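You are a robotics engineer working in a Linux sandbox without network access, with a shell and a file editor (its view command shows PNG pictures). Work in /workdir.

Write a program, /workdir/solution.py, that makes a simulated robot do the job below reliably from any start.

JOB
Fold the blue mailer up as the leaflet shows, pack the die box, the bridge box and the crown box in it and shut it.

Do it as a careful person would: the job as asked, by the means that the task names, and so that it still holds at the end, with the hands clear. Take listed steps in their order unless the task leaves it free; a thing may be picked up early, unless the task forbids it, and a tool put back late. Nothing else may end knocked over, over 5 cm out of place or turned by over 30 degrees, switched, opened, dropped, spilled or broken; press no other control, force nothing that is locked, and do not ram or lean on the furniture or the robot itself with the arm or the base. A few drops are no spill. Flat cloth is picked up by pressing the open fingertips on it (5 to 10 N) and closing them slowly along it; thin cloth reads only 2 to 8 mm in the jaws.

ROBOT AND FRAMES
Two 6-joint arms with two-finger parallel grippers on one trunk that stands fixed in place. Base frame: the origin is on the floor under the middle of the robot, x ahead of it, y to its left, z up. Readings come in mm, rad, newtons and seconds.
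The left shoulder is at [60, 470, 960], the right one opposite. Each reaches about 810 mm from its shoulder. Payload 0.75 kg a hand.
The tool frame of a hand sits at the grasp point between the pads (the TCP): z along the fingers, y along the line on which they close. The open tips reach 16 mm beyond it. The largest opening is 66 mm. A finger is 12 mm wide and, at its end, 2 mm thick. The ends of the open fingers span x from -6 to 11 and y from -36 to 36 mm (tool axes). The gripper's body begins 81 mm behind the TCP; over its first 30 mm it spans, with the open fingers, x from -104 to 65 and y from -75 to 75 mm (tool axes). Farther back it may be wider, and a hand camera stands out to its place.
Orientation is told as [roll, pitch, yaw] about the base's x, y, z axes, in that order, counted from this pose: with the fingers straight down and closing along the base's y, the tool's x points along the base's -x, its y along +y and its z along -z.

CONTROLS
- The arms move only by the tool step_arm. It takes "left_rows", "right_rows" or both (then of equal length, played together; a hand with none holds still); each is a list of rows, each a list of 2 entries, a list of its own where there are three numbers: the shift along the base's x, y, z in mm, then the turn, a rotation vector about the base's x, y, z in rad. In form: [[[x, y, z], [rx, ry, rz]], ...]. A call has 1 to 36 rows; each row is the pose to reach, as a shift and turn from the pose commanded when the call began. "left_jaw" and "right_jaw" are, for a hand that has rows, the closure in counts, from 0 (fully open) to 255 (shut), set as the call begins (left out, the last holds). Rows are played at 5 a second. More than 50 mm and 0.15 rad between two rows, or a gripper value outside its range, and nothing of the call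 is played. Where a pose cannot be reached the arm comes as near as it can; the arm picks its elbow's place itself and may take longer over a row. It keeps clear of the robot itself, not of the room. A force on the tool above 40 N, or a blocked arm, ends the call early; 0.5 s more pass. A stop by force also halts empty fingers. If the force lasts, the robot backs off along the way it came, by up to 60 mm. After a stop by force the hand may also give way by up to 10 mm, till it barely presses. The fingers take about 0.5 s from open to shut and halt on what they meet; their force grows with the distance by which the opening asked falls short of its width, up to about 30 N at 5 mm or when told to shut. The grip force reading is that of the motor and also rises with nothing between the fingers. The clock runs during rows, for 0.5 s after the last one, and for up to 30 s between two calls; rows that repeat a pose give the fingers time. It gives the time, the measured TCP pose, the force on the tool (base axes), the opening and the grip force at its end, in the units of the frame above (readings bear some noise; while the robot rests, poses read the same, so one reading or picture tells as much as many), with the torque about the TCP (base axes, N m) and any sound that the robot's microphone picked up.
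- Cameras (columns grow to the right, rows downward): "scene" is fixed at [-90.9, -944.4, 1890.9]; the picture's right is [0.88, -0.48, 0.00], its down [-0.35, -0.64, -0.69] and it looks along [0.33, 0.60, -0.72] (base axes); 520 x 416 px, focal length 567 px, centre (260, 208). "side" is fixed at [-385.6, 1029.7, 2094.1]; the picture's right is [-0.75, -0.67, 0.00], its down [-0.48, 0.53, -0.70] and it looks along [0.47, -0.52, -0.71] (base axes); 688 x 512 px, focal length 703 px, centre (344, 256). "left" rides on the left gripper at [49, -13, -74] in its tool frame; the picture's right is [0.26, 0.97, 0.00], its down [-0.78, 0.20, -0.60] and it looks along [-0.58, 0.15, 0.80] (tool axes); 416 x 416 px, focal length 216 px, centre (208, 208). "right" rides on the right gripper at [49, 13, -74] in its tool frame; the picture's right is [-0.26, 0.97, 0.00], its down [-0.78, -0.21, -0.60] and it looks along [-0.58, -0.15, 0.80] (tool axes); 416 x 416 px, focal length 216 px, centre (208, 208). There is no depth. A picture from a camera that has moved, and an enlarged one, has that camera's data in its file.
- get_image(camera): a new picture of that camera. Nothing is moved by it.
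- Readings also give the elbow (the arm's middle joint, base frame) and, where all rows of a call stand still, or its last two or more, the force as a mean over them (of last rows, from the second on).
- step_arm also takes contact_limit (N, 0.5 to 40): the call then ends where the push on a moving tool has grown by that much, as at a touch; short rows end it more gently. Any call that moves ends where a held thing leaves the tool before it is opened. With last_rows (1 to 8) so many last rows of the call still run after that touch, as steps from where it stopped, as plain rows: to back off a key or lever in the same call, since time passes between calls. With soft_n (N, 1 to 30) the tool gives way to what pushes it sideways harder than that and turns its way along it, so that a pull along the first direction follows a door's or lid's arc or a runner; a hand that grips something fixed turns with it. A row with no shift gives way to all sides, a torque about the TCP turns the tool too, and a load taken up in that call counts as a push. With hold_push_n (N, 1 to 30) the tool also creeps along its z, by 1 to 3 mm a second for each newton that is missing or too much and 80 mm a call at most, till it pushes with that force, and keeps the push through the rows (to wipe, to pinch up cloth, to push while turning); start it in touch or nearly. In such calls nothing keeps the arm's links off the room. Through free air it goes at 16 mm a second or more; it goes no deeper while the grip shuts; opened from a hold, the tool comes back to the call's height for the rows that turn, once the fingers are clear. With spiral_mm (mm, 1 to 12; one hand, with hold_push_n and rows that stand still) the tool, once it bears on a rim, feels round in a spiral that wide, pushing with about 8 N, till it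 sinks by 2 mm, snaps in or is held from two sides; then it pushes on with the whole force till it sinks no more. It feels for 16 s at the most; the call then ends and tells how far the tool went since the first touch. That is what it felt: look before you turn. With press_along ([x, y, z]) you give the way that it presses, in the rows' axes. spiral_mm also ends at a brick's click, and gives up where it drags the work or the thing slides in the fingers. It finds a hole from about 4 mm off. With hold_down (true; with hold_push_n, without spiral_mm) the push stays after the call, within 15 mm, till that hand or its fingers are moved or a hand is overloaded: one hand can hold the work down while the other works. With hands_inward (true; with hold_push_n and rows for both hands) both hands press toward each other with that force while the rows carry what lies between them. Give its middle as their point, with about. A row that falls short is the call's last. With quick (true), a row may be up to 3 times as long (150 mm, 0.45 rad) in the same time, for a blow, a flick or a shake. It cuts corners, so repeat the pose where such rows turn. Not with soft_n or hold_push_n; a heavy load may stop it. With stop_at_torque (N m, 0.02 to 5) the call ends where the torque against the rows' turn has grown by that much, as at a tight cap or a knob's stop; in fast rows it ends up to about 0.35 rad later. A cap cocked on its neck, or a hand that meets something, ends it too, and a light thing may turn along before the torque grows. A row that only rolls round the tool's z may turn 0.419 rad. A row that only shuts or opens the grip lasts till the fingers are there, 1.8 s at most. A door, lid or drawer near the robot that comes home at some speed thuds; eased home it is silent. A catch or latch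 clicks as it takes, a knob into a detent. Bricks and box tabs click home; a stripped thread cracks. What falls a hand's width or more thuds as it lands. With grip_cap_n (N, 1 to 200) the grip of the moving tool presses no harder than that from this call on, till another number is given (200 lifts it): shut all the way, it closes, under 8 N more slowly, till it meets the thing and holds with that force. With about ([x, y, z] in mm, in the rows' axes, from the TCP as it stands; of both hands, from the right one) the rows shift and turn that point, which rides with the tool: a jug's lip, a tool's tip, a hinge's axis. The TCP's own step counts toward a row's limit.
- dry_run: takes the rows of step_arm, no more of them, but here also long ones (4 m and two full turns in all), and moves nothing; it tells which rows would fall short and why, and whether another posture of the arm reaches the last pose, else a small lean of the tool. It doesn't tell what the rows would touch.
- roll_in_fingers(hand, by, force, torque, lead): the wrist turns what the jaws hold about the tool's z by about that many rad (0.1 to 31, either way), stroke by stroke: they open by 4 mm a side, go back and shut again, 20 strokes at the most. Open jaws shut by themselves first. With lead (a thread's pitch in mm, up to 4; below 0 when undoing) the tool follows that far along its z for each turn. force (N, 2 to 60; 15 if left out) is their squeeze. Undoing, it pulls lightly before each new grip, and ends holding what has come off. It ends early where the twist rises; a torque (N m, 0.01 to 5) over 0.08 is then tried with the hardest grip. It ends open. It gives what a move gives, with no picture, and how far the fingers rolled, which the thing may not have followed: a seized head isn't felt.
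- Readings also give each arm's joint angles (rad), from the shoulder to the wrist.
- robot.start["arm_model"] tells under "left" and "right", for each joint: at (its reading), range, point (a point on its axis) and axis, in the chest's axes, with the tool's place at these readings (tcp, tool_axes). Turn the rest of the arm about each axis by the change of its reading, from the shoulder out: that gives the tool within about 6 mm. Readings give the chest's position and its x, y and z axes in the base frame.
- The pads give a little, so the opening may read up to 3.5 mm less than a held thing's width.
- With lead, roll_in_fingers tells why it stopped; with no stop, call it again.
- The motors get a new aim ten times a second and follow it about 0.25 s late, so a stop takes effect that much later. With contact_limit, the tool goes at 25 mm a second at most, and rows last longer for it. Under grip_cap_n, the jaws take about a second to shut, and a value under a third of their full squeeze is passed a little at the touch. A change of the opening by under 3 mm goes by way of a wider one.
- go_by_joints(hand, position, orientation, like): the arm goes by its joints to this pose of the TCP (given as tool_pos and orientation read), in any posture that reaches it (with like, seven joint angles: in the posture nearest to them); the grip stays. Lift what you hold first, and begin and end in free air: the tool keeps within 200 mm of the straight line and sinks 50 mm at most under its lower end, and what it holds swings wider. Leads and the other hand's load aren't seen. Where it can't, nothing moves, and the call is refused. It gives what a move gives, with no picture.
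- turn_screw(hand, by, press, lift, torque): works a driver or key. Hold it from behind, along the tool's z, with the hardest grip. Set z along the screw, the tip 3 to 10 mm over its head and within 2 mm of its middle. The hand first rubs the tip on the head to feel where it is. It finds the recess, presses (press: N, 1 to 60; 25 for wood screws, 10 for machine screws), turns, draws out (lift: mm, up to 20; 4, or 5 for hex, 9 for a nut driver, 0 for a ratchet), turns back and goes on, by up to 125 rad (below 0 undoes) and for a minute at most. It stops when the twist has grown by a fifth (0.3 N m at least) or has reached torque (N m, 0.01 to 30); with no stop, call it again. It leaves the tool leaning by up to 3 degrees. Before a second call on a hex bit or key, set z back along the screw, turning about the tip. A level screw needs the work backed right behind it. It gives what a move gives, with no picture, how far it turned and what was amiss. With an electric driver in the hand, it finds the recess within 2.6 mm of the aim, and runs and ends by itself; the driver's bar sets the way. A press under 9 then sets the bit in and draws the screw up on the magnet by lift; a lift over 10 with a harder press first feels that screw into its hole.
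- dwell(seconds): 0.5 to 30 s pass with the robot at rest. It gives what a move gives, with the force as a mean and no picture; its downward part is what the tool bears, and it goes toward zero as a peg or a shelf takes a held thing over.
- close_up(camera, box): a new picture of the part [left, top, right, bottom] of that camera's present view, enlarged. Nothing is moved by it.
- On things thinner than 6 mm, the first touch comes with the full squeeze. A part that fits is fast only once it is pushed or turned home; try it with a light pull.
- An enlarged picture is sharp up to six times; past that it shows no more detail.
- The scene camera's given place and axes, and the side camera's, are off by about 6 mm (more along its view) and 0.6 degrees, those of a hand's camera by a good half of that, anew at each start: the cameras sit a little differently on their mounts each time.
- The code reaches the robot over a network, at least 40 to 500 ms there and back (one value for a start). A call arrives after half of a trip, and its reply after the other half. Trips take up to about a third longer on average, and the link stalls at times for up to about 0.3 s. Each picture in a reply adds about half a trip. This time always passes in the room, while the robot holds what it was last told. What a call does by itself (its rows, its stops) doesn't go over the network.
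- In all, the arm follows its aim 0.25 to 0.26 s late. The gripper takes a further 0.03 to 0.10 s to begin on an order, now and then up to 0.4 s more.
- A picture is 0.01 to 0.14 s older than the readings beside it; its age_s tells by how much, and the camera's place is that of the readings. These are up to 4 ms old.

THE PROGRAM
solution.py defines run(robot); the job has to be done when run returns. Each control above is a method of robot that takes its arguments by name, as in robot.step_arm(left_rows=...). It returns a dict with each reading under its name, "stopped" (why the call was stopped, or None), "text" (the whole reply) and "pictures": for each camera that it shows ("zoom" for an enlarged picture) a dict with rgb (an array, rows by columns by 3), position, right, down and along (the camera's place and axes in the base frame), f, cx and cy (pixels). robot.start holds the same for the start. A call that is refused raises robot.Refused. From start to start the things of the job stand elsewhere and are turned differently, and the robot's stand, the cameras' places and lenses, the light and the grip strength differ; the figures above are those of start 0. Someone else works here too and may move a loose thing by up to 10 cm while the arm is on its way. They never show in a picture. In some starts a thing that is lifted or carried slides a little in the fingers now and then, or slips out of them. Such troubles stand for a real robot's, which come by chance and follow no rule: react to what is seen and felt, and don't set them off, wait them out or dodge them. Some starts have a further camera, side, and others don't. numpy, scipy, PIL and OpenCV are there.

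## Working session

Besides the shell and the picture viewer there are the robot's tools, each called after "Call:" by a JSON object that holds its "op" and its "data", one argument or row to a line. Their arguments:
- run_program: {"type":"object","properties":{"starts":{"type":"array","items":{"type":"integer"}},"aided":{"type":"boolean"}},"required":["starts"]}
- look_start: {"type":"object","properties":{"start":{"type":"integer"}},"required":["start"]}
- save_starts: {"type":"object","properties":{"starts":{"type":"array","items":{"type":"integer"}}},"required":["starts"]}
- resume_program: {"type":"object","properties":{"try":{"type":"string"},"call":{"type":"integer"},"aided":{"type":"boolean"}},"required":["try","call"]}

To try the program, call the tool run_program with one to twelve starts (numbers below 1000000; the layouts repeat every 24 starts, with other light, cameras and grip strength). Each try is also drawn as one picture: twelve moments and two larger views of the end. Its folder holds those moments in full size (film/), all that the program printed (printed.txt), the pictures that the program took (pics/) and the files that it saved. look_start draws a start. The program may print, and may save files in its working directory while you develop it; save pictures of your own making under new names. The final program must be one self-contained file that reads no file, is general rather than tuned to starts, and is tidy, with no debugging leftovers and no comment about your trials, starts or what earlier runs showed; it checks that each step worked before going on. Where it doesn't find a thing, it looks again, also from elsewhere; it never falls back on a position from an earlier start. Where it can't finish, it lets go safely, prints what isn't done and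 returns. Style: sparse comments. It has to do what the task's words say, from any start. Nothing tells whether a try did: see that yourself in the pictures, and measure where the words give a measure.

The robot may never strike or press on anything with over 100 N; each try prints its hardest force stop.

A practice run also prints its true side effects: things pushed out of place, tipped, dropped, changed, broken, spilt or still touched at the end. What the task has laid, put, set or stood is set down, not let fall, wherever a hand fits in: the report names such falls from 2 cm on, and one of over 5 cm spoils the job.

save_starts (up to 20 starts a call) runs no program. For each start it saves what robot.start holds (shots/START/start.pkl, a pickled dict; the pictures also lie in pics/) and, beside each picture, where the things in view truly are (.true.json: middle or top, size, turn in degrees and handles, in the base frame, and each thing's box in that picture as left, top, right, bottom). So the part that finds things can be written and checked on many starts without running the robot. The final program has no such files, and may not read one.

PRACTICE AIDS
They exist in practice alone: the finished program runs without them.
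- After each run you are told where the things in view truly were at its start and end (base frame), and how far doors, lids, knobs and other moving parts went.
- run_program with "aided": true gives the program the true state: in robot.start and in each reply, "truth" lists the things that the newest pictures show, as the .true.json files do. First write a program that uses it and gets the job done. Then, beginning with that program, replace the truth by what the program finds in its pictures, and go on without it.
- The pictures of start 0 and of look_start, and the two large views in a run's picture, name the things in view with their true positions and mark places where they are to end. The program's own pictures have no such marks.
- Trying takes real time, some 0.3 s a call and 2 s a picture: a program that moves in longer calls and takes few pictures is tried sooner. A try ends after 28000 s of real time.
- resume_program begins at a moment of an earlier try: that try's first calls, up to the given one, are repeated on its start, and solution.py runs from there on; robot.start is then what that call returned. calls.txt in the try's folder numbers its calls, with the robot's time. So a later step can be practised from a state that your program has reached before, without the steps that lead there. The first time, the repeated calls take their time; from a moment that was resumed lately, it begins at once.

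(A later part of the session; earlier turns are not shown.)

Call:
{"op": "run_program", "data": {
  "starts": [3618,4818,4815,4812,4801,4803,4805,4807,4809,4814,4820,4823]
}}

```text
start 3618: the program ran to its end; ended at 1134 s after 654 calls; force stops 0; side effects: none; picture: runs/126_start3618/film.png
truly, at the start (base frame, mm): blue mailer middle [397.0, 198.0, 741.0], turned -68.0 degrees; die box middle [341.0, -181.0, 755.0], turned 91.0 degrees; blue mailer inside top [401.0, 199.0, 743.0], turned -68.0 degrees; bridge box middle [426.0, -188.0, 754.0], turned 84.0 degrees; crown box middle [506.0, -196.0, 754.0], turned 78.0 degrees; blue mailer front wall middle [315.0, 164.0, 741.0], turned to 0.0 degrees (shut 90.0, open 0.0); blue mailer back wall middle [480.0, 231.0, 741.0], turned to -0.0 degrees (shut 90.0, open 0.0); blue mailer right outer wall middle [443.0, 86.0, 741.0], turned to -0.0 degrees (shut 90.0, open 0.0); blue mailer right front ear middle [358.0, 63.0, 741.0], turned to -0.0 degrees (shut 90.0, open 0.0); blue mailer left outer wall middle [351.0, 310.0, 741.0], turned to -0.0 degrees (shut 90.0, open 0.0); blue mailer left front ear middle [275.0, 266.0, 741.0], turned to -0.0 degrees (shut 90.0, open 0.0); blue mailer right wall top middle [457.0, 52.0, 741.0], turned to 0.0 degrees (shut 90.0, open 0.0); blue mailer right back ear middle [520.0, 129.0, 741.0], turned to 0.0 degrees (shut 90.0, open 0.0); blue mailer left back ear middle [437.0, 333.0, 741.0], turned to 0.0 degrees (shut 90.0, open 0.0); blue mailer left wall top middle [338.0, 343.0, 741.0], turned to 0.0 degrees (shut 90.0, open 0.0); blue mailer right inner wall middle [470.0, 20.0, 741.0], turned to 0.0 degrees (shut 90.0, open 0.0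)
truly, at the end (base frame, mm): blue mailer middle [361.0, 124.0, 741.0], turned -82.0 degrees; die box middle [375.0, 164.0, 753.0], turned -85.0 degrees; crown box middle [388.0, 101.0, 752.0], turned 97.0 degrees; folded teal shirt middle [529.0, 643.0, 769.0], turned -89.0 degrees; folded teal shirt middle [536.0, 646.0, 749.0], turned -91.0 degrees; dispatch board middle [421.0, -188.0, 742.0], turned 85.0 degrees; blue mailer left wall top middle [349.0, 208.0, 807.0], turned to 86.6 degrees (shut 90.0, open 0.0); blue mailer left back ear middle [384.0, 213.0, 775.0], turned to 89.4 degrees (shut 90.0, open 0.0); blue mailer left outer wall middle [349.0, 212.0, 774.0], turned to 89.5 degrees (shut 90.0, open 0.0); blue mailer left inner wall middle [350.0, 205.0, 775.0], turned to 92.8 degrees (shut 90.0, open 0.0); blue mailer left lid wing middle [360.0, 201.0, 780.0], turned to 90.5 degrees (shut 90.0, open 0.0); blue mailer left front ear middle [315.0, 203.0, 775.0], turned to 89.4 degrees (shut 90.0, open 0.0); blue mailer lid middle [370.0, 125.0, 804.0], turned to 98.4 degrees (shut 90.0, open 0.0)
truly, parts that move: blue mailer front wall turns from 90 (shut) to 0 (open) degrees: 0 at the start, 0 to 88.3 on the way, 84 at the end; blue mailer back wall turns from 90 (shut) to 0 (open) degrees: -0 at the start, -0.3 to 87.9 on the way, 84 at the end; blue mailer right outer wall turns from 90 (shut) to 0 (open) degrees: -0 at the start, -1.4 to 90.8 on the way, 89.5 at the end; blue mailer right front ear turns from 90 (shut) to 0 (open) degrees: -0 at the start, -133.9 to 159.5 on the way, 89.4 at the end; blue mailer left outer wall turns from 90 (shut) to 0 (open) degrees: -0 at the start, -0.1 to 90.6 on the way, 89.5 at the end; blue mailer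 left front ear turns from 90 (shut) to 0 (open) degrees: -0 at the start, -1 to 156.8 on the way, 89.4 at the end; blue mailer right wall top turns from 90 (shut) to 0 (open) degrees: 0 at the start, -0.9 to 90.2 on the way, 89 at the end; blue mailer right back ear turns from 90 (shut) to 0 (open) degrees: 0 at the start, 0 to 168.3 on the way, 89.4 at the end
raise the left back ear
fold the left back ear
bring the blank into place
raise the left inner wall
raise the left inner wall
raise the front wall
bring the blank into place
raise the front wall
raise the front wall
fold the front wall
bring the blank into place
fold the left front ear
prop the front wall on its right ear
move the blank between the hands
fold the back wall
take the back wall into the right hand
take the back wall into the right hand
fold the left outer wall
stand the back wall up
fold the left wall top
lock the left side
press the left side home
let go of the mailer
steady the mailer from the left
fold the right back ear
fold the right front ear
fold the right side
draw the mailer to the right hand
lock the right side
press the right side home
let go of the mailer
pack the die box
pack the bridge box
pack the crown box
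bring the mailer into place for the lid
steady the mailer from the left
fold the tuck flap
fold the right wing
let go of the mailer
steady the mailer from the right
fold the left wing
let go of the mailer
shut the lid
press the lid home
the mailer is folded, packed and shut

start 4818: the program ran to its end; ended at 1085 s after 633 calls; force stops 0; side effects: none; picture: runs/126_start4818/film.png
truly, at the start (base frame, mm): blue mailer middle [397.0, 198.0, 741.0], turned -68.0 degrees; die box middle [341.0, -181.0, 755.0], turned 91.0 degrees; blue mailer inside top [401.0, 199.0, 743.0], turned -68.0 degrees; bridge box middle [426.0, -188.0, 754.0], turned 84.0 degrees; crown box middle [506.0, -196.0, 754.0], turned 78.0 degrees; dispatch board middle [421.0, -188.0, 742.0], turned 85.0 degrees; blue mailer right inner wall middle [470.0, 20.0, 741.0], turned to 0.0 degrees (shut 90.0, open 0.0); blue mailer front wall middle [315.0, 164.0, 741.0], turned to 0.0 degrees (shut 90.0, open 0.0); blue mailer right wall top middle [457.0, 52.0, 741.0], turned to 0.0 degrees (shut 90.0, open 0.0); blue mailer right front ear middle [358.0, 63.0, 741.0], turned to -0.0 degrees (shut 90.0, open 0.0); blue mailer right outer wall middle [443.0, 86.0, 741.0], turned to -0.0 degrees (shut 90.0, open 0.0); blue mailer left front ear middle [275.0, 266.0, 741.0], turned to -0.0 degrees (shut 90.0, open 0.0); blue mailer left outer wall middle [351.0, 310.0, 741.0], turned to -0.0 degrees (shut 90.0, open 0.0); blue mailer back wall middle [480.0, 231.0, 741.0], turned to -0.0 degrees (shut 90.0, open 0.0); blue mailer right back ear middle [520.0, 129.0, 741.0], turned to 0.0 degrees (shut 90.0, open 0.0); blue mailer left wall top middle [338.0, 343.0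, 741.0], turned to 0.0 degrees (shut 90.0, open 0.0)
truly, at the end (base frame, mm): blue mailer middle [362.0, 127.0, 741.0], turned -84.0 degrees; die box middle [376.0, 164.0, 753.0], turned -88.0 degrees; blue mailer inside top [366.0, 127.0, 743.0], turned -84.0 degrees; folded teal shirt middle [529.0, 643.0, 769.0], turned -89.0 degrees; folded teal shirt middle [536.0, 646.0, 749.0], turned -91.0 degrees; dispatch board middle [421.0, -188.0, 742.0], turned 85.0 degrees; blue mailer left wall top middle [353.0, 212.0, 807.0], turned to 85.3 degrees (shut 90.0, open 0.0); blue mailer left outer wall middle [353.0, 215.0, 774.0], turned to 89.5 degrees (shut 90.0, open 0.0); blue mailer left back ear middle [388.0, 215.0, 775.0], turned to 89.4 degrees (shut 90.0, open 0.0); blue mailer left inner wall middle [354.0, 208.0, 775.0], turned to 94.0 degrees (shut 90.0, open 0.0); blue mailer left front ear middle [319.0, 208.0, 775.0], turned to 89.4 degrees (shut 90.0, open 0.0); blue mailer left lid wing middle [364.0, 204.0, 780.0], turned to 90.9 degrees (shut 90.0, open 0.0); blue mailer lid middle [371.0, 128.0, 804.0], turned to 98.7 degrees (shut 90.0, open 0.0)
truly, parts that move: blue mailer right inner wall turns from 90 (shut) to 0 (open) degrees: 0 at the start, -0.1 to 109.7 on the way, 93.8 at the end; blue mailer front wall turns from 90 (shut) to 0 (open) degrees: 0 at the start, 0 to 89 on the way, 83.7 at the end; blue mailer right wall top turns from 90 (shut) to 0 (open) degrees: 0 at the start, -0.4 to 88 on the way, 85.6 at the end; blue mailer right front ear turns from 90 (shut) to 0 (open) degrees: -0 at the start, -134.6 to 159.7 on the way, 89.4 at the end; blue mailer right outer wall turns from 90 (shut) to 0 (open) degrees: -0 at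 the start, -3.1 to 90.4 on the way, 89.5 at the end; blue mailer left front ear turns from 90 (shut) to 0 (open) degrees: -0 at the start, -0.9 to 157.9 on the way, 89.4 at the end; blue mailer left outer wall turns from 90 (shut) to 0 (open) degrees: -0 at the start, -0.3 to 90.6 on the way, 89.5 at the end; blue mailer back wall turns from 90 (shut) to 0 (open) degrees: -0 at the start, -0.4 to 89.2 on the way, 83.7 at the end
raise the left back ear
fold the left back ear
bring the blank into place
raise the left inner wall
raise the left inner wall
raise the front wall
bring the blank into place
raise the front wall
raise the front wall
fold the front wall
fold the left front ear
prop the front wall on its right ear
move the blank between the hands
fold the back wall
take the back wall into the right hand
fold the left outer wall
stand the back wall up
fold the left wall top
lock the left side
press the left side home
let go of the mailer
steady the mailer from the left
fold the right back ear
fold the right front ear
fold the right side
draw the mailer to the right hand
lock the right side
press the right side home
let go of the mailer
pack the die box
pack the bridge box
pack the crown box
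bring the mailer into place for the lid
steady the mailer from the left
fold the tuck flap
fold the right wing
let go of the mailer
steady the mailer from the right
fold the left wing
let go of the mailer
shut the lid
press the lid home
the mailer is folded, packed and shut

start 4815: the program ran to its end; ended at 1158 s after 724 calls; force stops 0; side effects: none; picture: runs/126_start4815/film.png
truly, at the start (base frame, mm): blue mailer middle [378.0, 191.0, 741.0], turned -88.0 degrees; die box middle [287.0, -122.0, 755.0], turned 85.0 degrees; blue mailer inside top [382.0, 191.0, 743.0], turned -88.0 degrees; bridge box middle [370.0, -139.0, 754.0], turned 79.0 degrees; crown box middle [448.0, -154.0, 754.0], turned 73.0 degrees; blue mailer front wall middle [290.0, 188.0, 741.0], turned to 0.0 degrees (shut 90.0, open 0.0); blue mailer right front ear middle [294.0, 78.0, 741.0], turned to -0.0 degrees (shut 90.0, open 0.0); blue mailer right outer wall middle [382.0, 70.0, 741.0], turned to -0.0 degrees (shut 90.0, open 0.0); blue mailer right wall top middle [383.0, 34.0, 741.0], turned to 0.0 degrees (shut 90.0, open 0.0); blue mailer back wall middle [467.0, 194.0, 741.0], turned to -0.0 degrees (shut 90.0, open 0.0); dispatch board middle [365.0, -138.0, 742.0], turned 79.0 degrees; blue mailer left front ear middle [287.0, 298.0, 741.0], turned to -0.0 degrees (shut 90.0, open 0.0); blue mailer right inner wall middle [385.0, -1.0, 741.0], turned to 0.0 degrees (shut 90.0, open 0.0); blue mailer right back ear middle [469.0, 84.0, 741.0], turned to 0.0 degrees (shut 90.0, open 0.0); blue mailer left outer wall middle [374.0, 312.0, 741.0], turned to -0.0 degrees (shut 90.0, open 0.0); blue mailer left wall top middle [373.0, 347.0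, 741.0], turned to 0.0 degrees (shut 90.0, open 0.0)
truly, at the end (base frame, mm): blue mailer middle [359.0, 119.0, 741.0], turned -83.0 degrees; die box middle [374.0, 158.0, 753.0], turned -84.0 degrees; blue mailer inside top [363.0, 120.0, 743.0], turned -83.0 degrees; folded teal shirt middle [478.0, 693.0, 769.0], turned -89.0 degrees; folded teal shirt middle [485.0, 696.0, 749.0], turned -91.0 degrees; dispatch board middle [351.0, -143.0, 742.0], turned 98.0 degrees; blue mailer left wall top middle [348.0, 204.0, 807.0], turned to 86.6 degrees (shut 90.0, open 0.0); blue mailer left back ear middle [382.0, 208.0, 775.0], turned to 89.4 degrees (shut 90.0, open 0.0); blue mailer left outer wall middle [348.0, 207.0, 774.0], turned to 89.5 degrees (shut 90.0, open 0.0); blue mailer left inner wall middle [348.0, 200.0, 775.0], turned to 92.8 degrees (shut 90.0, open 0.0); blue mailer left lid wing middle [358.0, 197.0, 780.0], turned to 90.7 degrees (shut 90.0, open 0.0); blue mailer left front ear middle [314.0, 199.0, 775.0], turned to 89.4 degrees (shut 90.0, open 0.0); blue mailer lid middle [367.0, 120.0, 804.0], turned to 98.3 degrees (shut 90.0, open 0.0)
truly, parts that move: blue mailer front wall turns from 90 (shut) to 0 (open) degrees: 0 at the start, 0 to 88.6 on the way, 84.1 at the end; blue mailer right front ear turns from 90 (shut) to 0 (open) degrees: -0 at the start, -134.9 to 159.2 on the way, 89.4 at the end; blue mailer right outer wall turns from 90 (shut) to 0 (open) degrees: -0 at the start, -1.3 to 90.4 on the way, 89.5 at the end; blue mailer right wall top turns from 90 (shut) to 0 (open) degrees: 0 at the start, -1 to 90.3 on the way, 90.3 at the end; blue mailer back wall turns from 90 (shut) to 0 (open) degrees: -0 at the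 start, -0.4 to 88.8 on the way, 84.1 at the end; blue mailer left front ear turns from 90 (shut) to 0 (open) degrees: -0 at the start, -1.1 to 156.9 on the way, 89.4 at the end; blue mailer right inner wall turns from 90 (shut) to 0 (open) degrees: 0 at the start, 0 to 102 on the way, 89.1 at the end; blue mailer right back ear turns from 90 (shut) to 0 (open) degrees: 0 at the start, -1.9 to 170.4 on the way, 89.4 at the end
push the board aside
raise the left back ear
could not raise the left back ear: a move was cut short: stopped in row 10 (left hand): the held thing left the tool; the commanded pose is now the measured one
fold the left back ear
bring the blank into place
raise the left inner wall
raise the left inner wall
raise the front wall
raise the front wall
raise the front wall
fold the front wall
fold the left front ear
prop the front wall on its right ear
move the blank between the hands
fold the back wall
take the back wall into the right hand
fold the left outer wall
stand the back wall up
fold the left wall top
lock the left side
press the left side home
let go of the mailer
steady the mailer from the left
fold the right back ear
fold the right front ear
fold the right side
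draw the mailer to the right hand
lock the right side
press the right side home
let go of the mailer
pack the die box
pack the bridge box
pack the crown box
bring the mailer into place for the lid
steady the mailer from the left
fold the tuck flap
fold the right wing
let go of the mailer
steady the mailer from the right
fold the left wing
let go of the mailer
shut the lid
press the lid home
push the board back
push the board back
push the board back
the mailer is folded, packed and shut

start 4812: the program ran to its end; ended at 1426 s after 753 calls; force stops 0; side effects: none; picture: runs/126_start4812/film.png
truly, at the start (base frame, mm): blue mailer middle [376.0, 167.0, 741.0], turned -129.0 degrees; die box middle [616.0, -218.0, 755.0], turned -98.0 degrees; blue mailer inside top [380.0, 165.0, 743.0], turned -129.0 degrees; bridge box middle [534.0, -197.0, 754.0], turned -104.0 degrees; crown box middle [456.0, -178.0, 754.0], turned -110.0 degrees; blue mailer back wall middle [446.0, 111.0, 741.0], turned to -0.0 degrees (shut 90.0, open 0.0); blue mailer right outer wall middle [300.0, 73.0, 741.0], turned to -0.0 degrees (shut 90.0, open 0.0); blue mailer right back ear middle [375.0, 26.0, 741.0], turned to 0.0 degrees (shut 90.0, open 0.0); blue mailer front wall middle [308.0, 223.0, 741.0], turned to 0.0 degrees (shut 90.0, open 0.0); blue mailer left back ear middle [514.0, 197.0, 741.0], turned to 0.0 degrees (shut 90.0, open 0.0); blue mailer left outer wall middle [453.0, 261.0, 741.0], turned to -0.0 degrees (shut 90.0, open 0.0); blue mailer right wall top middle [278.0, 45.0, 741.0], turned to -0.0 degrees (shut 90.0, open 0.0); blue mailer lid middle [514.0, 56.0, 741.0], turned to -0.0 degrees (shut 90.0, open 0.0); blue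 mailer right front ear middle [239.0, 137.0, 741.0], turned to -0.0 degrees (shut 90.0, open 0.0); blue mailer left front ear middle [378.0, 308.0, 741.0], turned to -0.0 degrees (shut 90.0, open 0.0); blue mailer left wall top middle [475.0, 289.0, 741.0], turned to 0.0 degrees (shut 90.0, open 0.0)
truly, at the end (base frame, mm): blue mailer middle [355.0, 123.0, 741.0], turned -83.0 degrees; die box middle [365.0, 161.0, 753.0], turned -81.0 degrees; blue mailer inside top [359.0, 124.0, 743.0], turned -83.0 degrees; bridge box middle [335.0, 92.0, 752.0], turned -84.0 degrees; crown box middle [379.0, 99.0, 752.0], turned -82.0 degrees; folded teal shirt middle [479.0, 643.0, 769.0], turned -89.0 degrees; folded teal shirt middle [486.0, 646.0, 749.0], turned -91.0 degrees; dispatch board middle [539.0, -198.0, 742.0], turned -104.0 degrees; blue mailer left wall top middle [344.0, 208.0, 807.0], turned to 87.5 degrees (shut 90.0, open 0.0); blue mailer left back ear middle [379.0, 212.0, 775.0], turned to 89.4 degrees (shut 90.0, open 0.0); blue mailer left outer wall middle [344.0, 211.0, 774.0], turned to 89.5 degrees (shut 90.0, open 0.0); blue mailer left inner wall middle [345.0, 204.0, 775.0], turned to 91.9 degrees (shut 90.0, open 0.0); blue mailer left lid wing middle [355.0, 201.0, 780.0], turned to 91.3 degrees (shut 90.0, open 0.0); blue mailer left front ear middle [310.0, 203.0, 775.0], turned to 89.4 degrees (shut 90.0, open 0.0); blue mailer lid middle [364.0, 125.0, 804.0], turned to 98.5 degrees (shut 90.0, open 0.0)
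truly, parts that move: blue mailer back wall turns from 90 (shut) to 0 (open) degrees: -0 at the start, -0.3 to 89.1 on the way, 83.9 at the end; blue mailer right outer wall turns from 90 (shut) to 0 (open) degrees: -0 at the start, -2.5 to 91.1 on the way, 89.5 at the end; blue mailer right back ear turns from 90 (shut) to 0 (open) degrees: 0 at the start, 0 to 169.2 on the way, 89.4 at the end; blue mailer front wall turns from 90 (shut) to 0 (open) degrees: 0 at the start, 0 to 89.2 on the way, 83.9 at the end; blue mailer left back ear turns from 90 (shut) to 0 (open) degrees: 0 at the start, 0 to 93.3 on the way, 89.4 at the end; blue mailer left outer wall turns from 90 (shut) to 0 (open) degrees: -0 at the start, -0.1 to 90.5 on the way, 89.5 at the end; blue mailer right wall top turns from 90 (shut) to 0 (open) degrees: -0 at the start, -0.4 to 90.3 on the way, 87.6 at the end; blue mailer lid turns from 90 (shut) to 0 (open) degrees: -0 at the start, -7.7 to 98.5 on the way, 98.5 at the end
raise the left back ear
raise the left back ear
raise the left back ear
raise the left back ear
fold the left back ear
bring the blank into place
raise the left inner wall
raise the left inner wall
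raise the front wall
raise the front wall
raise the front wall
raise the front wall
raise the front wall
bring the blank into place
raise the front wall
fold the front wall
fold the left front ear
prop the front wall on its right ear
move the blank between the hands
fold the back wall
take the back wall into the right hand
fold the left outer wall
stand the back wall up
fold the left wall top
lock the left side
press the left side home
let go of the mailer
steady the mailer from the left
fold the right back ear
fold the right front ear
fold the right side
draw the mailer to the right hand
lock the right side
press the right side home
let go of the mailer
pack the die box
pack the bridge box
pack the crown box
bring the mailer into place for the lid
steady the mailer from the left
fold the tuck flap
fold the right wing
let go of the mailer
steady the mailer from the right
fold the left wing
let go of the mailer
shut the lid
press the lid home
the mailer is folded, packed and shut

start 4801: the program ran to its end; ended at 1004 s after 599 calls; force stops 0; side effects: none; picture: runs/126_start4801/film.png
truly, at the start (base frame, mm): blue mailer middle [328.0, 133.0, 741.0], turned -82.0 degrees; die box middle [509.0, -193.0, 755.0], turned 163.0 degrees; blue mailer inside top [332.0, 134.0, 743.0], turned -82.0 degrees; bridge box middle [542.0, -114.0, 754.0], turned 157.0 degrees; crown box middle [573.0, -40.0, 754.0], turned 151.0 degrees; blue mailer back wall middle [416.0, 146.0, 741.0], turned to -0.0 degrees (shut 90.0, open 0.0); blue mailer left back ear middle [400.0, 254.0, 741.0], turned to 0.0 degrees (shut 90.0, open 0.0); blue mailer lid middle [503.0, 157.0, 741.0], turned to -0.0 degrees (shut 90.0, open 0.0); blue mailer left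 outer wall middle [312.0, 253.0, 741.0], turned to -0.0 degrees (shut 90.0, open 0.0); blue mailer right back ear middle [430.0, 36.0, 741.0], turned to 0.0 degrees (shut 90.0, open 0.0); blue mailer right inner wall middle [354.0, -57.0, 741.0], turned to 0.0 degrees (shut 90.0, open 0.0); blue mailer right outer wall middle [344.0, 14.0, 741.0], turned to -0.0 degrees (shut 90.0, open 0.0); blue mailer front wall middle [240.0, 121.0, 741.0], turned to -0.0 degrees (shut 90.0, open 0.0); blue mailer left lid wing middle [489.0, 257.0, 741.0], turned to 0.0 degrees (shut 90.0, open 0.0); blue mailer right wall top middle [349.0, -22.0, 741.0], turned to 0.0 degrees (shut 90.0, open 0.0); blue mailer left wall top middle [307.0, 289.0, 741.0], turned to 0.0 degrees (shut 90.0, open 0.0)
truly, at the end (base frame, mm): blue mailer middle [351.0, 122.0, 741.0], turned -83.0 degrees; die box middle [365.0, 164.0, 753.0], turned -83.0 degrees; blue mailer inside top [355.0, 123.0, 743.0], turned -83.0 degrees; bridge box middle [327.0, 94.0, 752.0], turned 96.0 degrees; crown box middle [379.0, 101.0, 752.0], turned 98.0 degrees; folded teal shirt middle [479.0, 643.0, 769.0], turned -89.0 degrees; folded teal shirt middle [486.0, 646.0, 749.0], turned -91.0 degrees; blue mailer left wall top middle [340.0, 207.0, 807.0], turned to 87.8 degrees (shut 90.0, open 0.0); blue mailer left back ear middle [375.0, 211.0, 775.0], turned to 89.4 degrees (shut 90.0, open 0.0); blue mailer left outer wall middle [340.0, 210.0, 774.0], turned to 89.5 degrees (shut 90.0, open 0.0); blue mailer left inner wall middle [341.0, 203.0, 775.0], turned to 91.5 degrees (shut 90.0, open 0.0); blue mailer left lid wing middle [350.0, 200.0, 780.0], turned to 90.7 degrees (shut 90.0, open 0.0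); blue mailer left front ear middle [306.0, 203.0, 775.0], turned to 89.4 degrees (shut 90.0, open 0.0); dispatch board middle [556.0, -131.0, 742.0], turned 149.0 degrees
truly, parts that move: blue mailer back wall turns from 90 (shut) to 0 (open) degrees: -0 at the start, -0.3 to 89.2 on the way, 84 at the end; blue mailer left back ear turns from 90 (shut) to 0 (open) degrees: 0 at the start, 0 to 103.7 on the way, 89.4 at the end; blue mailer lid turns from 90 (shut) to 0 (open) degrees: -0 at the start, -8.5 to 98.4 on the way, 98.4 at the end; blue mailer left outer wall turns from 90 (shut) to 0 (open) degrees: -0 at the start, -0.2 to 90.8 on the way, 89.5 at the end; blue mailer right back ear turns from 90 (shut) to 0 (open) degrees: 0 at the start, 0 to 170.1 on the way, 89.4 at the end; blue mailer right inner wall turns from 90 (shut) to 0 (open) degrees: 0 at the start, 0 to 109.4 on the way, 90.5 at the end; blue mailer right outer wall turns from 90 (shut) to 0 (open) degrees: -0 at the start, -1.6 to 91.1 on the way, 89.5 at the end; blue mailer front wall turns from 90 (shut) to 0 (open) degrees: -0 at the start, -0 to 89 on the way, 84 at the end
push the board aside
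raise the left back ear
fold the left back ear
bring the blank into place
raise the left inner wall
raise the left inner wall
raise the front wall
fold the front wall
fold the left front ear
prop the front wall on its right ear
move the blank between the hands
fold the back wall
take the back wall into the right hand
fold the left outer wall
stand the back wall up
fold the left wall top
lock the left side
press the left side home
let go of the mailer
steady the mailer from the left
fold the right back ear
fold the right front ear
fold the right side
draw the mailer to the right hand
lock the right side
press the right side home
let go of the mailer
pack the die box
pack the bridge box
pack the crown box
bring the mailer into place for the lid
steady the mailer from the left
fold the tuck flap
fold the right wing
let go of the mailer
steady the mailer from the right
fold the left wing
let go of the mailer
shut the lid
press the lid home
the mailer is folded, packed and shut

start 4803: the program ran to its end; ended at 1381 s after 869 calls; force stops 0; side effects: none; picture: runs/126_start4803/film.png
truly, at the start (base frame, mm): blue mailer middle [399.0, 325.0, 741.0], turned -66.0 degrees; die box middle [606.0, -81.0, 755.0], turned -102.0 degrees; blue mailer inside top [403.0, 327.0, 743.0], turned -66.0 degrees; bridge box middle [525.0, -55.0, 754.0], turned -108.0 degrees; crown box middle [449.0, -31.0, 754.0], turned -114.0 degrees; blue mailer right front ear middle [363.0, 189.0, 741.0], turned to -0.0 degrees (shut 90.0, open 0.0); blue mailer front wall middle [318.0, 290.0, 741.0], turned to 0.0 degrees (shut 90.0, open 0.0); blue mailer right outer wall middle [448.0, 214.0, 741.0], turned to -0.0 degrees (shut 90.0, open 0.0); blue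 mailer right wall top middle [462.0, 182.0, 741.0], turned to 0.0 degrees (shut 90.0, open 0.0); blue mailer right inner wall middle [476.0, 149.0, 741.0], turned to 0.0 degrees (shut 90.0, open 0.0); blue mailer left front ear middle [275.0, 391.0, 741.0], turned to -0.0 degrees (shut 90.0, open 0.0); blue mailer right back ear middle [523.0, 260.0, 741.0], turned to 0.0 degrees (shut 90.0, open 0.0); blue mailer back wall middle [481.0, 361.0, 741.0], turned to -0.0 degrees (shut 90.0, open 0.0); blue mailer left outer wall middle [351.0, 436.0, 741.0], turned to -0.0 degrees (shut 90.0, open 0.0); blue mailer left wall top middle [336.0, 469.0, 741.0], turned to 0.0 degrees (shut 90.0, open 0.0); blue mailer left back ear middle [435.0, 461.0, 741.0], turned to 0.0 degrees (shut 90.0, open 0.0)
truly, at the end (base frame, mm): blue mailer middle [359.0, 128.0, 741.0], turned -85.0 degrees; die box middle [372.0, 160.0, 753.0], turned -93.0 degrees; blue mailer inside top [363.0, 128.0, 743.0], turned -85.0 degrees; bridge box middle [335.0, 96.0, 752.0], turned 89.0 degrees; crown box middle [385.0, 101.0, 752.0], turned -85.0 degrees; folded teal shirt middle [528.0, 743.0, 769.0], turned -89.0 degrees; folded teal shirt middle [535.0, 746.0, 749.0], turned -91.0 degrees; blue mailer left wall top middle [351.0, 213.0, 807.0], turned to 88.2 degrees (shut 90.0, open 0.0); blue mailer left outer wall middle [351.0, 216.0, 774.0], turned to 89.5 degrees (shut 90.0, open 0.0); blue mailer left back ear middle [386.0, 216.0, 775.0], turned to 89.4 degrees (shut 90.0, open 0.0); blue mailer left inner wall middle [352.0, 209.0, 775.0], turned to 91.2 degrees (shut 90.0, open 0.0); blue mailer left front ear middle [317.0, 209.0, 775.0], turned to 89.4 degrees (shut 90.0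, open 0.0); blue mailer left lid wing middle [361.0, 205.0, 780.0], turned to 91.0 degrees (shut 90.0, open 0.0); blue mailer lid middle [368.0, 129.0, 804.0], turned to 98.3 degrees (shut 90.0, open 0.0)
truly, parts that move: blue mailer right front ear turns from 90 (shut) to 0 (open) degrees: -0 at the start, -134.6 to 162.9 on the way, 89.4 at the end; blue mailer front wall turns from 90 (shut) to 0 (open) degrees: 0 at the start, 0 to 89.1 on the way, 84.1 at the end; blue mailer right outer wall turns from 90 (shut) to 0 (open) degrees: -0 at the start, -2.5 to 91.7 on the way, 89.5 at the end; blue mailer right wall top turns from 90 (shut) to 0 (open) degrees: 0 at the start, -0.4 to 91 on the way, 89.9 at the end; blue mailer right inner wall turns from 90 (shut) to 0 (open) degrees: 0 at the start, 0 to 109 on the way, 89.5 at the end; blue mailer left front ear turns from 90 (shut) to 0 (open) degrees: -0 at the start, -0.8 to 156.8 on the way, 89.4 at the end; blue mailer right back ear turns from 90 (shut) to 0 (open) degrees: 0 at the start, -1.8 to 170.1 on the way, 89.4 at the end; blue mailer back wall turns from 90 (shut) to 0 (open) degrees: -0 at the start, -0.4 to 89.7 on the way, 84.1 at the end
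push the board aside
push the board aside
push the board aside
push the board aside
raise the left back ear
fold the left back ear
bring the blank into place
raise the left inner wall
raise the left inner wall
bring the blank into place
raise the front wall
fold the front wall
fold the left front ear
prop the front wall on its right ear
move the blank between the hands
fold the back wall
take the back wall into the right hand
fold the left outer wall
stand the back wall up
fold the left wall top
lock the left side
press the left side home
let go of the mailer
steady the mailer from the left
fold the right back ear
fold the right front ear
fold the right side
draw the mailer to the right hand
lock the right side
press the right side home
let go of the mailer
bring the boxes within reach
bring the boxes within reach
bring the boxes within reach
the fingertip has ridden up onto the board
bring the boxes within reach
the fingertip has ridden up onto the board
pack the die box
bring the boxes within reach
pack the bridge box
pack the crown box
bring the mailer into place for the lid
steady the mailer from the left
fold the tuck flap
fold the right wing
let go of the mailer
steady the mailer from the right
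fold the left wing
let go of the mailer
shut the lid
press the lid home
push the board back
push the board back
push the board back
the mailer is folded, packed and shut

start 4805: the program ran to its end; ended at 993 s after 595 calls; force stops 0; side effects: none; picture: runs/126_start4805/film.png
truly, at the start (base frame, mm): blue mailer middle [389.0, 149.0, 741.0], turned -81.0 degrees; die box middle [626.0, -119.0, 755.0], turned -50.0 degrees; blue mailer inside top [393.0, 150.0, 743.0], turned -81.0 degrees; bridge box middle [556.0, -166.0, 754.0], turned -56.0 degrees; crown box middle [490.0, -211.0, 754.0], turned -62.0 degrees; blue mailer front wall middle [301.0, 136.0, 741.0], turned to 0.0 degrees (shut 90.0, open 0.0); blue mailer left outer wall middle [371.0, 269.0, 741.0], turned to -0.0 degrees (shut 90.0, open 0.0); blue mailer back wall middle [477.0, 162.0, 741.0], turned to -0.0 degrees (shut 90.0, open 0.0); blue mailer left front ear middle [286.0, 245.0, 741.0], turned to -0.0 degrees (shut 90.0, open 0.0); blue mailer left back ear middle [459.0, 271.0, 741.0], turned to 0.0 degrees (shut 90.0, open 0.0); blue mailer left wall top middle [366.0, 304.0, 741.0], turned to 0.0 degrees (shut 90.0, open 0.0); blue mailer right outer wall middle [407.0, 29.0, 741.0], turned to -0.0 degrees (shut 90.0, open 0.0); blue mailer right front ear middle [318.0, 27.0, 741.0], turned to -0.0 degrees (shut 90.0, open 0.0); blue mailer right back ear middle [492.0, 53.0, 741.0], turned to 0.0 degrees (shut 90.0, open 0.0); blue mailer left inner wall middle [360.0, 339.0, 741.0], turned to 0.0 degrees (shut 90.0, open 0.0); blue mailer right wall top middle [412.0, -6.0, 741.0], turned to 0.0 degrees (shut 90.0, open 0.0)
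truly, at the end (base frame, mm): blue mailer middle [362.0, 129.0, 741.0], turned -85.0 degrees; die box middle [379.0, 166.0, 753.0], turned -86.0 degrees; blue mailer inside top [366.0, 129.0, 743.0], turned -85.0 degrees; bridge box middle [334.0, 95.0, 752.0], turned 95.0 degrees; crown box middle [386.0, 103.0, 752.0], turned 3.0 degrees; folded teal shirt middle [528.0, 643.0, 769.0], turned -89.0 degrees; folded teal shirt middle [535.0, 646.0, 749.0], turned -91.0 degrees; blue mailer left wall top middle [354.0, 214.0, 807.0], turned to 86.5 degrees (shut 90.0, open 0.0); blue mailer left outer wall middle [353.0, 217.0, 774.0], turned to 89.5 degrees (shut 90.0, open 0.0); blue mailer left back ear middle [388.0, 217.0, 775.0], turned to 89.4 degrees (shut 90.0, open 0.0); dispatch board middle [560.0, -164.0, 742.0], turned -56.0 degrees; blue mailer left inner wall middle [354.0, 210.0, 775.0], turned to 92.9 degrees (shut 90.0, open 0.0); blue mailer left front ear middle [319.0, 210.0, 775.0], turned to 89.4 degrees (shut 90.0, open 0.0); blue mailer left lid wing middle [364.0, 206.0, 780.0], turned to 90.7 degrees (shut 90.0, open 0.0); blue mailer lid middle [370.0, 130.0, 804.0], turned to 98.4 degrees (shut 90.0, open 0.0)
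truly, parts that move: blue mailer front wall turns from 90 (shut) to 0 (open) degrees: 0 at the start, 0 to 88.3 on the way, 84 at the end; blue mailer left outer wall turns from 90 (shut) to 0 (open) degrees: -0 at the start, -0.2 to 90.7 on the way, 89.5 at the end; blue mailer back wall turns from 90 (shut) to 0 (open) degrees: -0 at the start, -0.3 to 88.7 on the way, 84 at the end; blue mailer left front ear turns from 90 (shut) to 0 (open) degrees: -0 at the start, -0.9 to 157.1 on the way, 89.4 at the end; blue mailer left back ear turns from 90 (shut) to 0 (open) degrees: 0 at the start, 0 to 100.7 on the way, 89.4 at the end; blue mailer left wall top turns from 90 (shut) to 0 (open) degrees: 0 at the start, -1 to 89.3 on the way, 86.5 at the end; blue mailer right outer wall turns from 90 (shut) to 0 (open) degrees: -0 at the start, -1.5 to 90.7 on the way, 89.5 at the end; blue mailer right front ear turns from 90 (shut) to 0 (open) degrees: -0 at the start, -134.8 to 159.5 on the way, 89.4 at the end
raise the left back ear
fold the left back ear
bring the blank into place
raise the left inner wall
raise the left inner wall
raise the front wall
fold the front wall
fold the left front ear
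bring the blank into place
prop the front wall on its right ear
move the blank between the hands
fold the back wall
take the back wall into the right hand
fold the left outer wall
stand the back wall up
fold the left wall top
lock the left side
press the left side home
let go of the mailer
steady the mailer from the left
fold the right back ear
fold the right front ear
fold the right side
draw the mailer to the right hand
lock the right side
press the right side home
let go of the mailer
pack the die box
pack the bridge box
pack the crown box
bring the mailer into place for the lid
steady the mailer from the left
fold the tuck flap
fold the right wing
let go of the mailer
steady the mailer from the right
fold the left wing
let go of the mailer
shut the lid
press the lid home
the mailer is folded, packed and shut

start 4807: the program ran to its end; ended at 992 s after 625 calls; force stops 0; side effects: none; picture: runs/126_start4807/film.png
truly, at the start (base frame, mm): blue mailer middle [403.0, 244.0, 741.0], turned -104.0 degrees; die box middle [592.0, -89.0, 755.0], turned -93.0 degrees; blue mailer inside top [407.0, 243.0, 743.0], turned -104.0 degrees; bridge box middle [508.0, -76.0, 754.0], turned -99.0 degrees; crown box middle [429.0, -64.0, 754.0], turned -105.0 degrees; blue mailer front wall middle [317.0, 265.0, 741.0], turned to 0.0 degrees (shut 90.0, open 0.0); blue mailer right front ear middle [291.0, 158.0, 741.0], turned to -0.0 degrees (shut 90.0, open 0.0); blue mailer right outer wall middle [374.0, 126.0, 741.0], turned to -0.0 degrees (shut 90.0, open 0.0); blue mailer right wall top middle [365.0, 92.0, 741.0], turned to 0.0 degrees (shut 90.0, open 0.0); blue mailer back wall middle [489.0, 223.0, 741.0], turned to -0.0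 degrees (shut 90.0, open 0.0); blue mailer right back ear middle [461.0, 116.0, 741.0], turned to 0.0 degrees (shut 90.0, open 0.0); blue mailer left front ear middle [344.0, 372.0, 741.0], turned to -0.0 degrees (shut 90.0, open 0.0); blue mailer left outer wall middle [432.0, 361.0, 741.0], turned to -0.0 degrees (shut 90.0, open 0.0); blue mailer right inner wall middle [357.0, 57.0, 741.0], turned to 0.0 degrees (shut 90.0, open 0.0); blue mailer left back ear middle [514.0, 330.0, 741.0], turned to 0.0 degrees (shut 90.0, open 0.0); blue mailer left wall top middle [440.0, 396.0, 741.0], turned to 0.0 degrees (shut 90.0, open 0.0)
truly, at the end (base frame, mm): blue mailer middle [361.0, 127.0, 741.0], turned -83.0 degrees; die box middle [371.0, 165.0, 753.0], turned -84.0 degrees; blue mailer inside top [365.0, 128.0, 743.0], turned -83.0 degrees; bridge box middle [336.0, 93.0, 752.0], turned -84.0 degrees; crown box middle [385.0, 101.0, 752.0], turned -84.0 degrees; folded teal shirt middle [529.0, 693.0, 769.0], turned -89.0 degrees; folded teal shirt middle [536.0, 696.0, 749.0], turned -91.0 degrees; blue mailer left wall top middle [351.0, 212.0, 807.0], turned to 86.6 degrees (shut 90.0, open 0.0); blue mailer left outer wall middle [351.0, 215.0, 774.0], turned to 89.5 degrees (shut 90.0, open 0.0); blue mailer left back ear middle [386.0, 216.0, 775.0], turned to 89.4 degrees (shut 90.0, open 0.0); blue mailer left inner wall middle [352.0, 208.0, 775.0], turned to 92.7 degrees (shut 90.0, open 0.0); blue mailer left lid wing middle [361.0, 205.0, 780.0], turned to 90.2 degrees (shut 90.0, open 0.0); blue mailer left front ear middle [317.0, 208.0, 775.0], turned to 89.4 degrees (shut 90.0, open 0.0); dispatch board middle [517.0, -93.0, 742.0], turned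 -92.0 degrees; blue mailer lid middle [369.0, 128.0, 804.0], turned to 98.3 degrees (shut 90.0, open 0.0)
truly, parts that move: blue mailer front wall turns from 90 (shut) to 0 (open) degrees: 0 at the start, 0 to 90.5 on the way, 84.1 at the end; blue mailer right front ear turns from 90 (shut) to 0 (open) degrees: -0 at the start, -133.6 to 157.5 on the way, 89.4 at the end; blue mailer right outer wall turns from 90 (shut) to 0 (open) degrees: -0 at the start, -1.3 to 91.4 on the way, 89.5 at the end; blue mailer right wall top turns from 90 (shut) to 0 (open) degrees: 0 at the start, -0.7 to 90 on the way, 90 at the end; blue mailer back wall turns from 90 (shut) to 0 (open) degrees: -0 at the start, -0.1 to 89.1 on the way, 84.1 at the end; blue mailer right back ear turns from 90 (shut) to 0 (open) degrees: 0 at the start, -1.7 to 172 on the way, 89.4 at the end; blue mailer left front ear turns from 90 (shut) to 0 (open) degrees: -0 at the start, -1.2 to 157.6 on the way, 89.4 at the end; blue mailer left outer wall turns from 90 (shut) to 0 (open) degrees: -0 at the start, -0.1 to 90.6 on the way, 89.5 at the end
push the board aside
raise the left back ear
fold the left back ear
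bring the blank into place
raise the left inner wall
raise the left inner wall
raise the front wall
bring the blank into place
fold the front wall
fold the left front ear
prop the front wall on its right ear
move the blank between the hands
fold the back wall
take the back wall into the right hand
fold the left outer wall
stand the back wall up
fold the left wall top
lock the left side
press the left side home
let go of the mailer
steady the mailer from the left
fold the right back ear
fold the right front ear
fold the right side
draw the mailer to the right hand
lock the right side
press the right side home
let go of the mailer
pack the die box
pack the bridge box
pack the crown box
bring the mailer into place for the lid
steady the mailer from the left
fold the tuck flap
fold the right wing
let go of the mailer
steady the mailer from the right
fold the left wing
let go of the mailer
shut the lid
shut the lid
press the lid home
push the board back
the mailer is folded, packed and shut

start 4809: the program ran to its end; ended at 1208 s after 670 calls; force stops 0; side effects: none; picture: runs/126_start4809/film.png
truly, at the start (base frame, mm): blue mailer middle [364.0, 80.0, 741.0], turned -64.0 degrees; die box middle [528.0, -155.0, 755.0], turned -58.0 degrees; blue mailer inside top [367.0, 81.0, 743.0], turned -64.0 degrees; bridge box middle [452.0, -192.0, 754.0], turned -64.0 degrees; crown box middle [380.0, -228.0, 754.0], turned -70.0 degrees; blue mailer front wall middle [284.0, 41.0, 741.0], turned to 0.0 degrees (shut 90.0, open 0.0); blue mailer left front ear middle [237.0, 140.0, 741.0], turned to -0.0 degrees (shut 90.0, open 0.0); blue mailer left outer wall middle [311.0, 188.0, 741.0], turned to -0.0 degrees (shut 90.0, open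 0.0); blue mailer right front ear middle [333.0, -58.0, 741.0], turned to -0.0 degrees (shut 90.0, open 0.0); blue mailer left wall top middle [295.0, 221.0, 741.0], turned to 0.0 degrees (shut 90.0, open 0.0); dispatch board middle [456.0, -190.0, 742.0], turned -64.0 degrees; blue mailer back wall middle [444.0, 119.0, 741.0], turned to -0.0 degrees (shut 90.0, open 0.0); blue mailer right outer wall middle [417.0, -29.0, 741.0], turned to -0.0 degrees (shut 90.0, open 0.0); blue mailer right inner wall middle [448.0, -93.0, 741.0], turned to 0.0 degrees (shut 90.0, open 0.0); blue mailer left inner wall middle [280.0, 252.0, 741.0], turned to 0.0 degrees (shut 90.0, open 0.0); blue mailer right wall top middle [432.0, -61.0, 741.0], turned to 0.0 degrees (shut 90.0, open 0.0)
truly, at the end (base frame, mm): blue mailer middle [362.0, 121.0, 741.0], turned -83.0 degrees; die box middle [375.0, 160.0, 753.0], turned 95.0 degrees; blue mailer inside top [366.0, 122.0, 743.0], turned -83.0 degrees; bridge box middle [337.0, 87.0, 752.0], turned -82.0 degrees; crown box middle [389.0, 96.0, 752.0], turned -83.0 degrees; folded teal shirt middle [478.0, 543.0, 769.0], turned -89.0 degrees; folded teal shirt middle [485.0, 546.0, 749.0], turned -91.0 degrees; dispatch board middle [458.0, -198.0, 742.0], turned -63.0 degrees; blue mailer left wall top middle [351.0, 206.0, 807.0], turned to 86.2 degrees (shut 90.0, open 0.0); blue mailer left back ear middle [386.0, 210.0, 775.0], turned to 89.4 degrees (shut 90.0, open 0.0); blue mailer left outer wall middle [351.0, 209.0, 774.0], turned to 89.5 degrees (shut 90.0, open 0.0); blue mailer left inner wall middle [352.0, 202.0, 775.0], turned to 93.2 degrees (shut 90.0, open 0.0); blue mailer left lid wing middle [362.0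, 199.0, 780.0], turned to 90.6 degrees (shut 90.0, open 0.0); blue mailer left front ear middle [317.0, 201.0, 775.0], turned to 89.4 degrees (shut 90.0, open 0.0); blue mailer lid middle [371.0, 122.0, 804.0], turned to 98.6 degrees (shut 90.0, open 0.0)
truly, parts that move: blue mailer front wall turns from 90 (shut) to 0 (open) degrees: 0 at the start, 0 to 88.3 on the way, 83.8 at the end; blue mailer left front ear turns from 90 (shut) to 0 (open) degrees: -0 at the start, -0.9 to 156.6 on the way, 89.4 at the end; blue mailer left outer wall turns from 90 (shut) to 0 (open) degrees: -0 at the start, -0.1 to 90.6 on the way, 89.5 at the end; blue mailer right front ear turns from 90 (shut) to 0 (open) degrees: -0 at the start, -135.2 to 162 on the way, 89.4 at the end; blue mailer left wall top turns from 90 (shut) to 0 (open) degrees: 0 at the start, -1.1 to 89.6 on the way, 86.2 at the end; blue mailer back wall turns from 90 (shut) to 0 (open) degrees: -0 at the start, -0.3 to 88.2 on the way, 83.8 at the end; blue mailer right outer wall turns from 90 (shut) to 0 (open) degrees: -0 at the start, -1.7 to 91 on the way, 89.5 at the end; blue mailer right inner wall turns from 90 (shut) to 0 (open) degrees: 0 at the start, -0.1 to 109.5 on the way, 92.4 at the end
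raise the left back ear
could not raise the left back ear: a move was cut short: stopped in row 10 (left hand): the held thing left the tool; the commanded pose is now the measured one
raise the left back ear
fold the left back ear
bring the blank into place
raise the left inner wall
raise the left inner wall
raise the front wall
raise the front wall
raise the front wall
fold the front wall
could not fold the front wall: the hands cannot get at the front
make room to fold the front wall
fold the front wall
fold the left front ear
prop the front wall on its right ear
move the blank between the hands
fold the back wall
take the back wall into the right hand
fold the left outer wall
stand the back wall up
fold the left wall top
lock the left side
press the left side home
let go of the mailer
steady the mailer from the left
fold the right back ear
fold the right front ear
fold the right side
draw the mailer to the right hand
lock the right side
press the right side home
let go of the mailer
pack the die box
pack the bridge box
pack the crown box
bring the mailer into place for the lid
steady the mailer from the left
fold the tuck flap
fold the right wing
let go of the mailer
steady the mailer from the right
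fold the left wing
let go of the mailer
shut the lid
press the lid home
the mailer is folded, packed and shut

start 4814: the program ran to its end; ended at 1159 s after 687 calls; force stops 2, the hardest at 40 N; side effects: none; picture: runs/126_start4814/film.png
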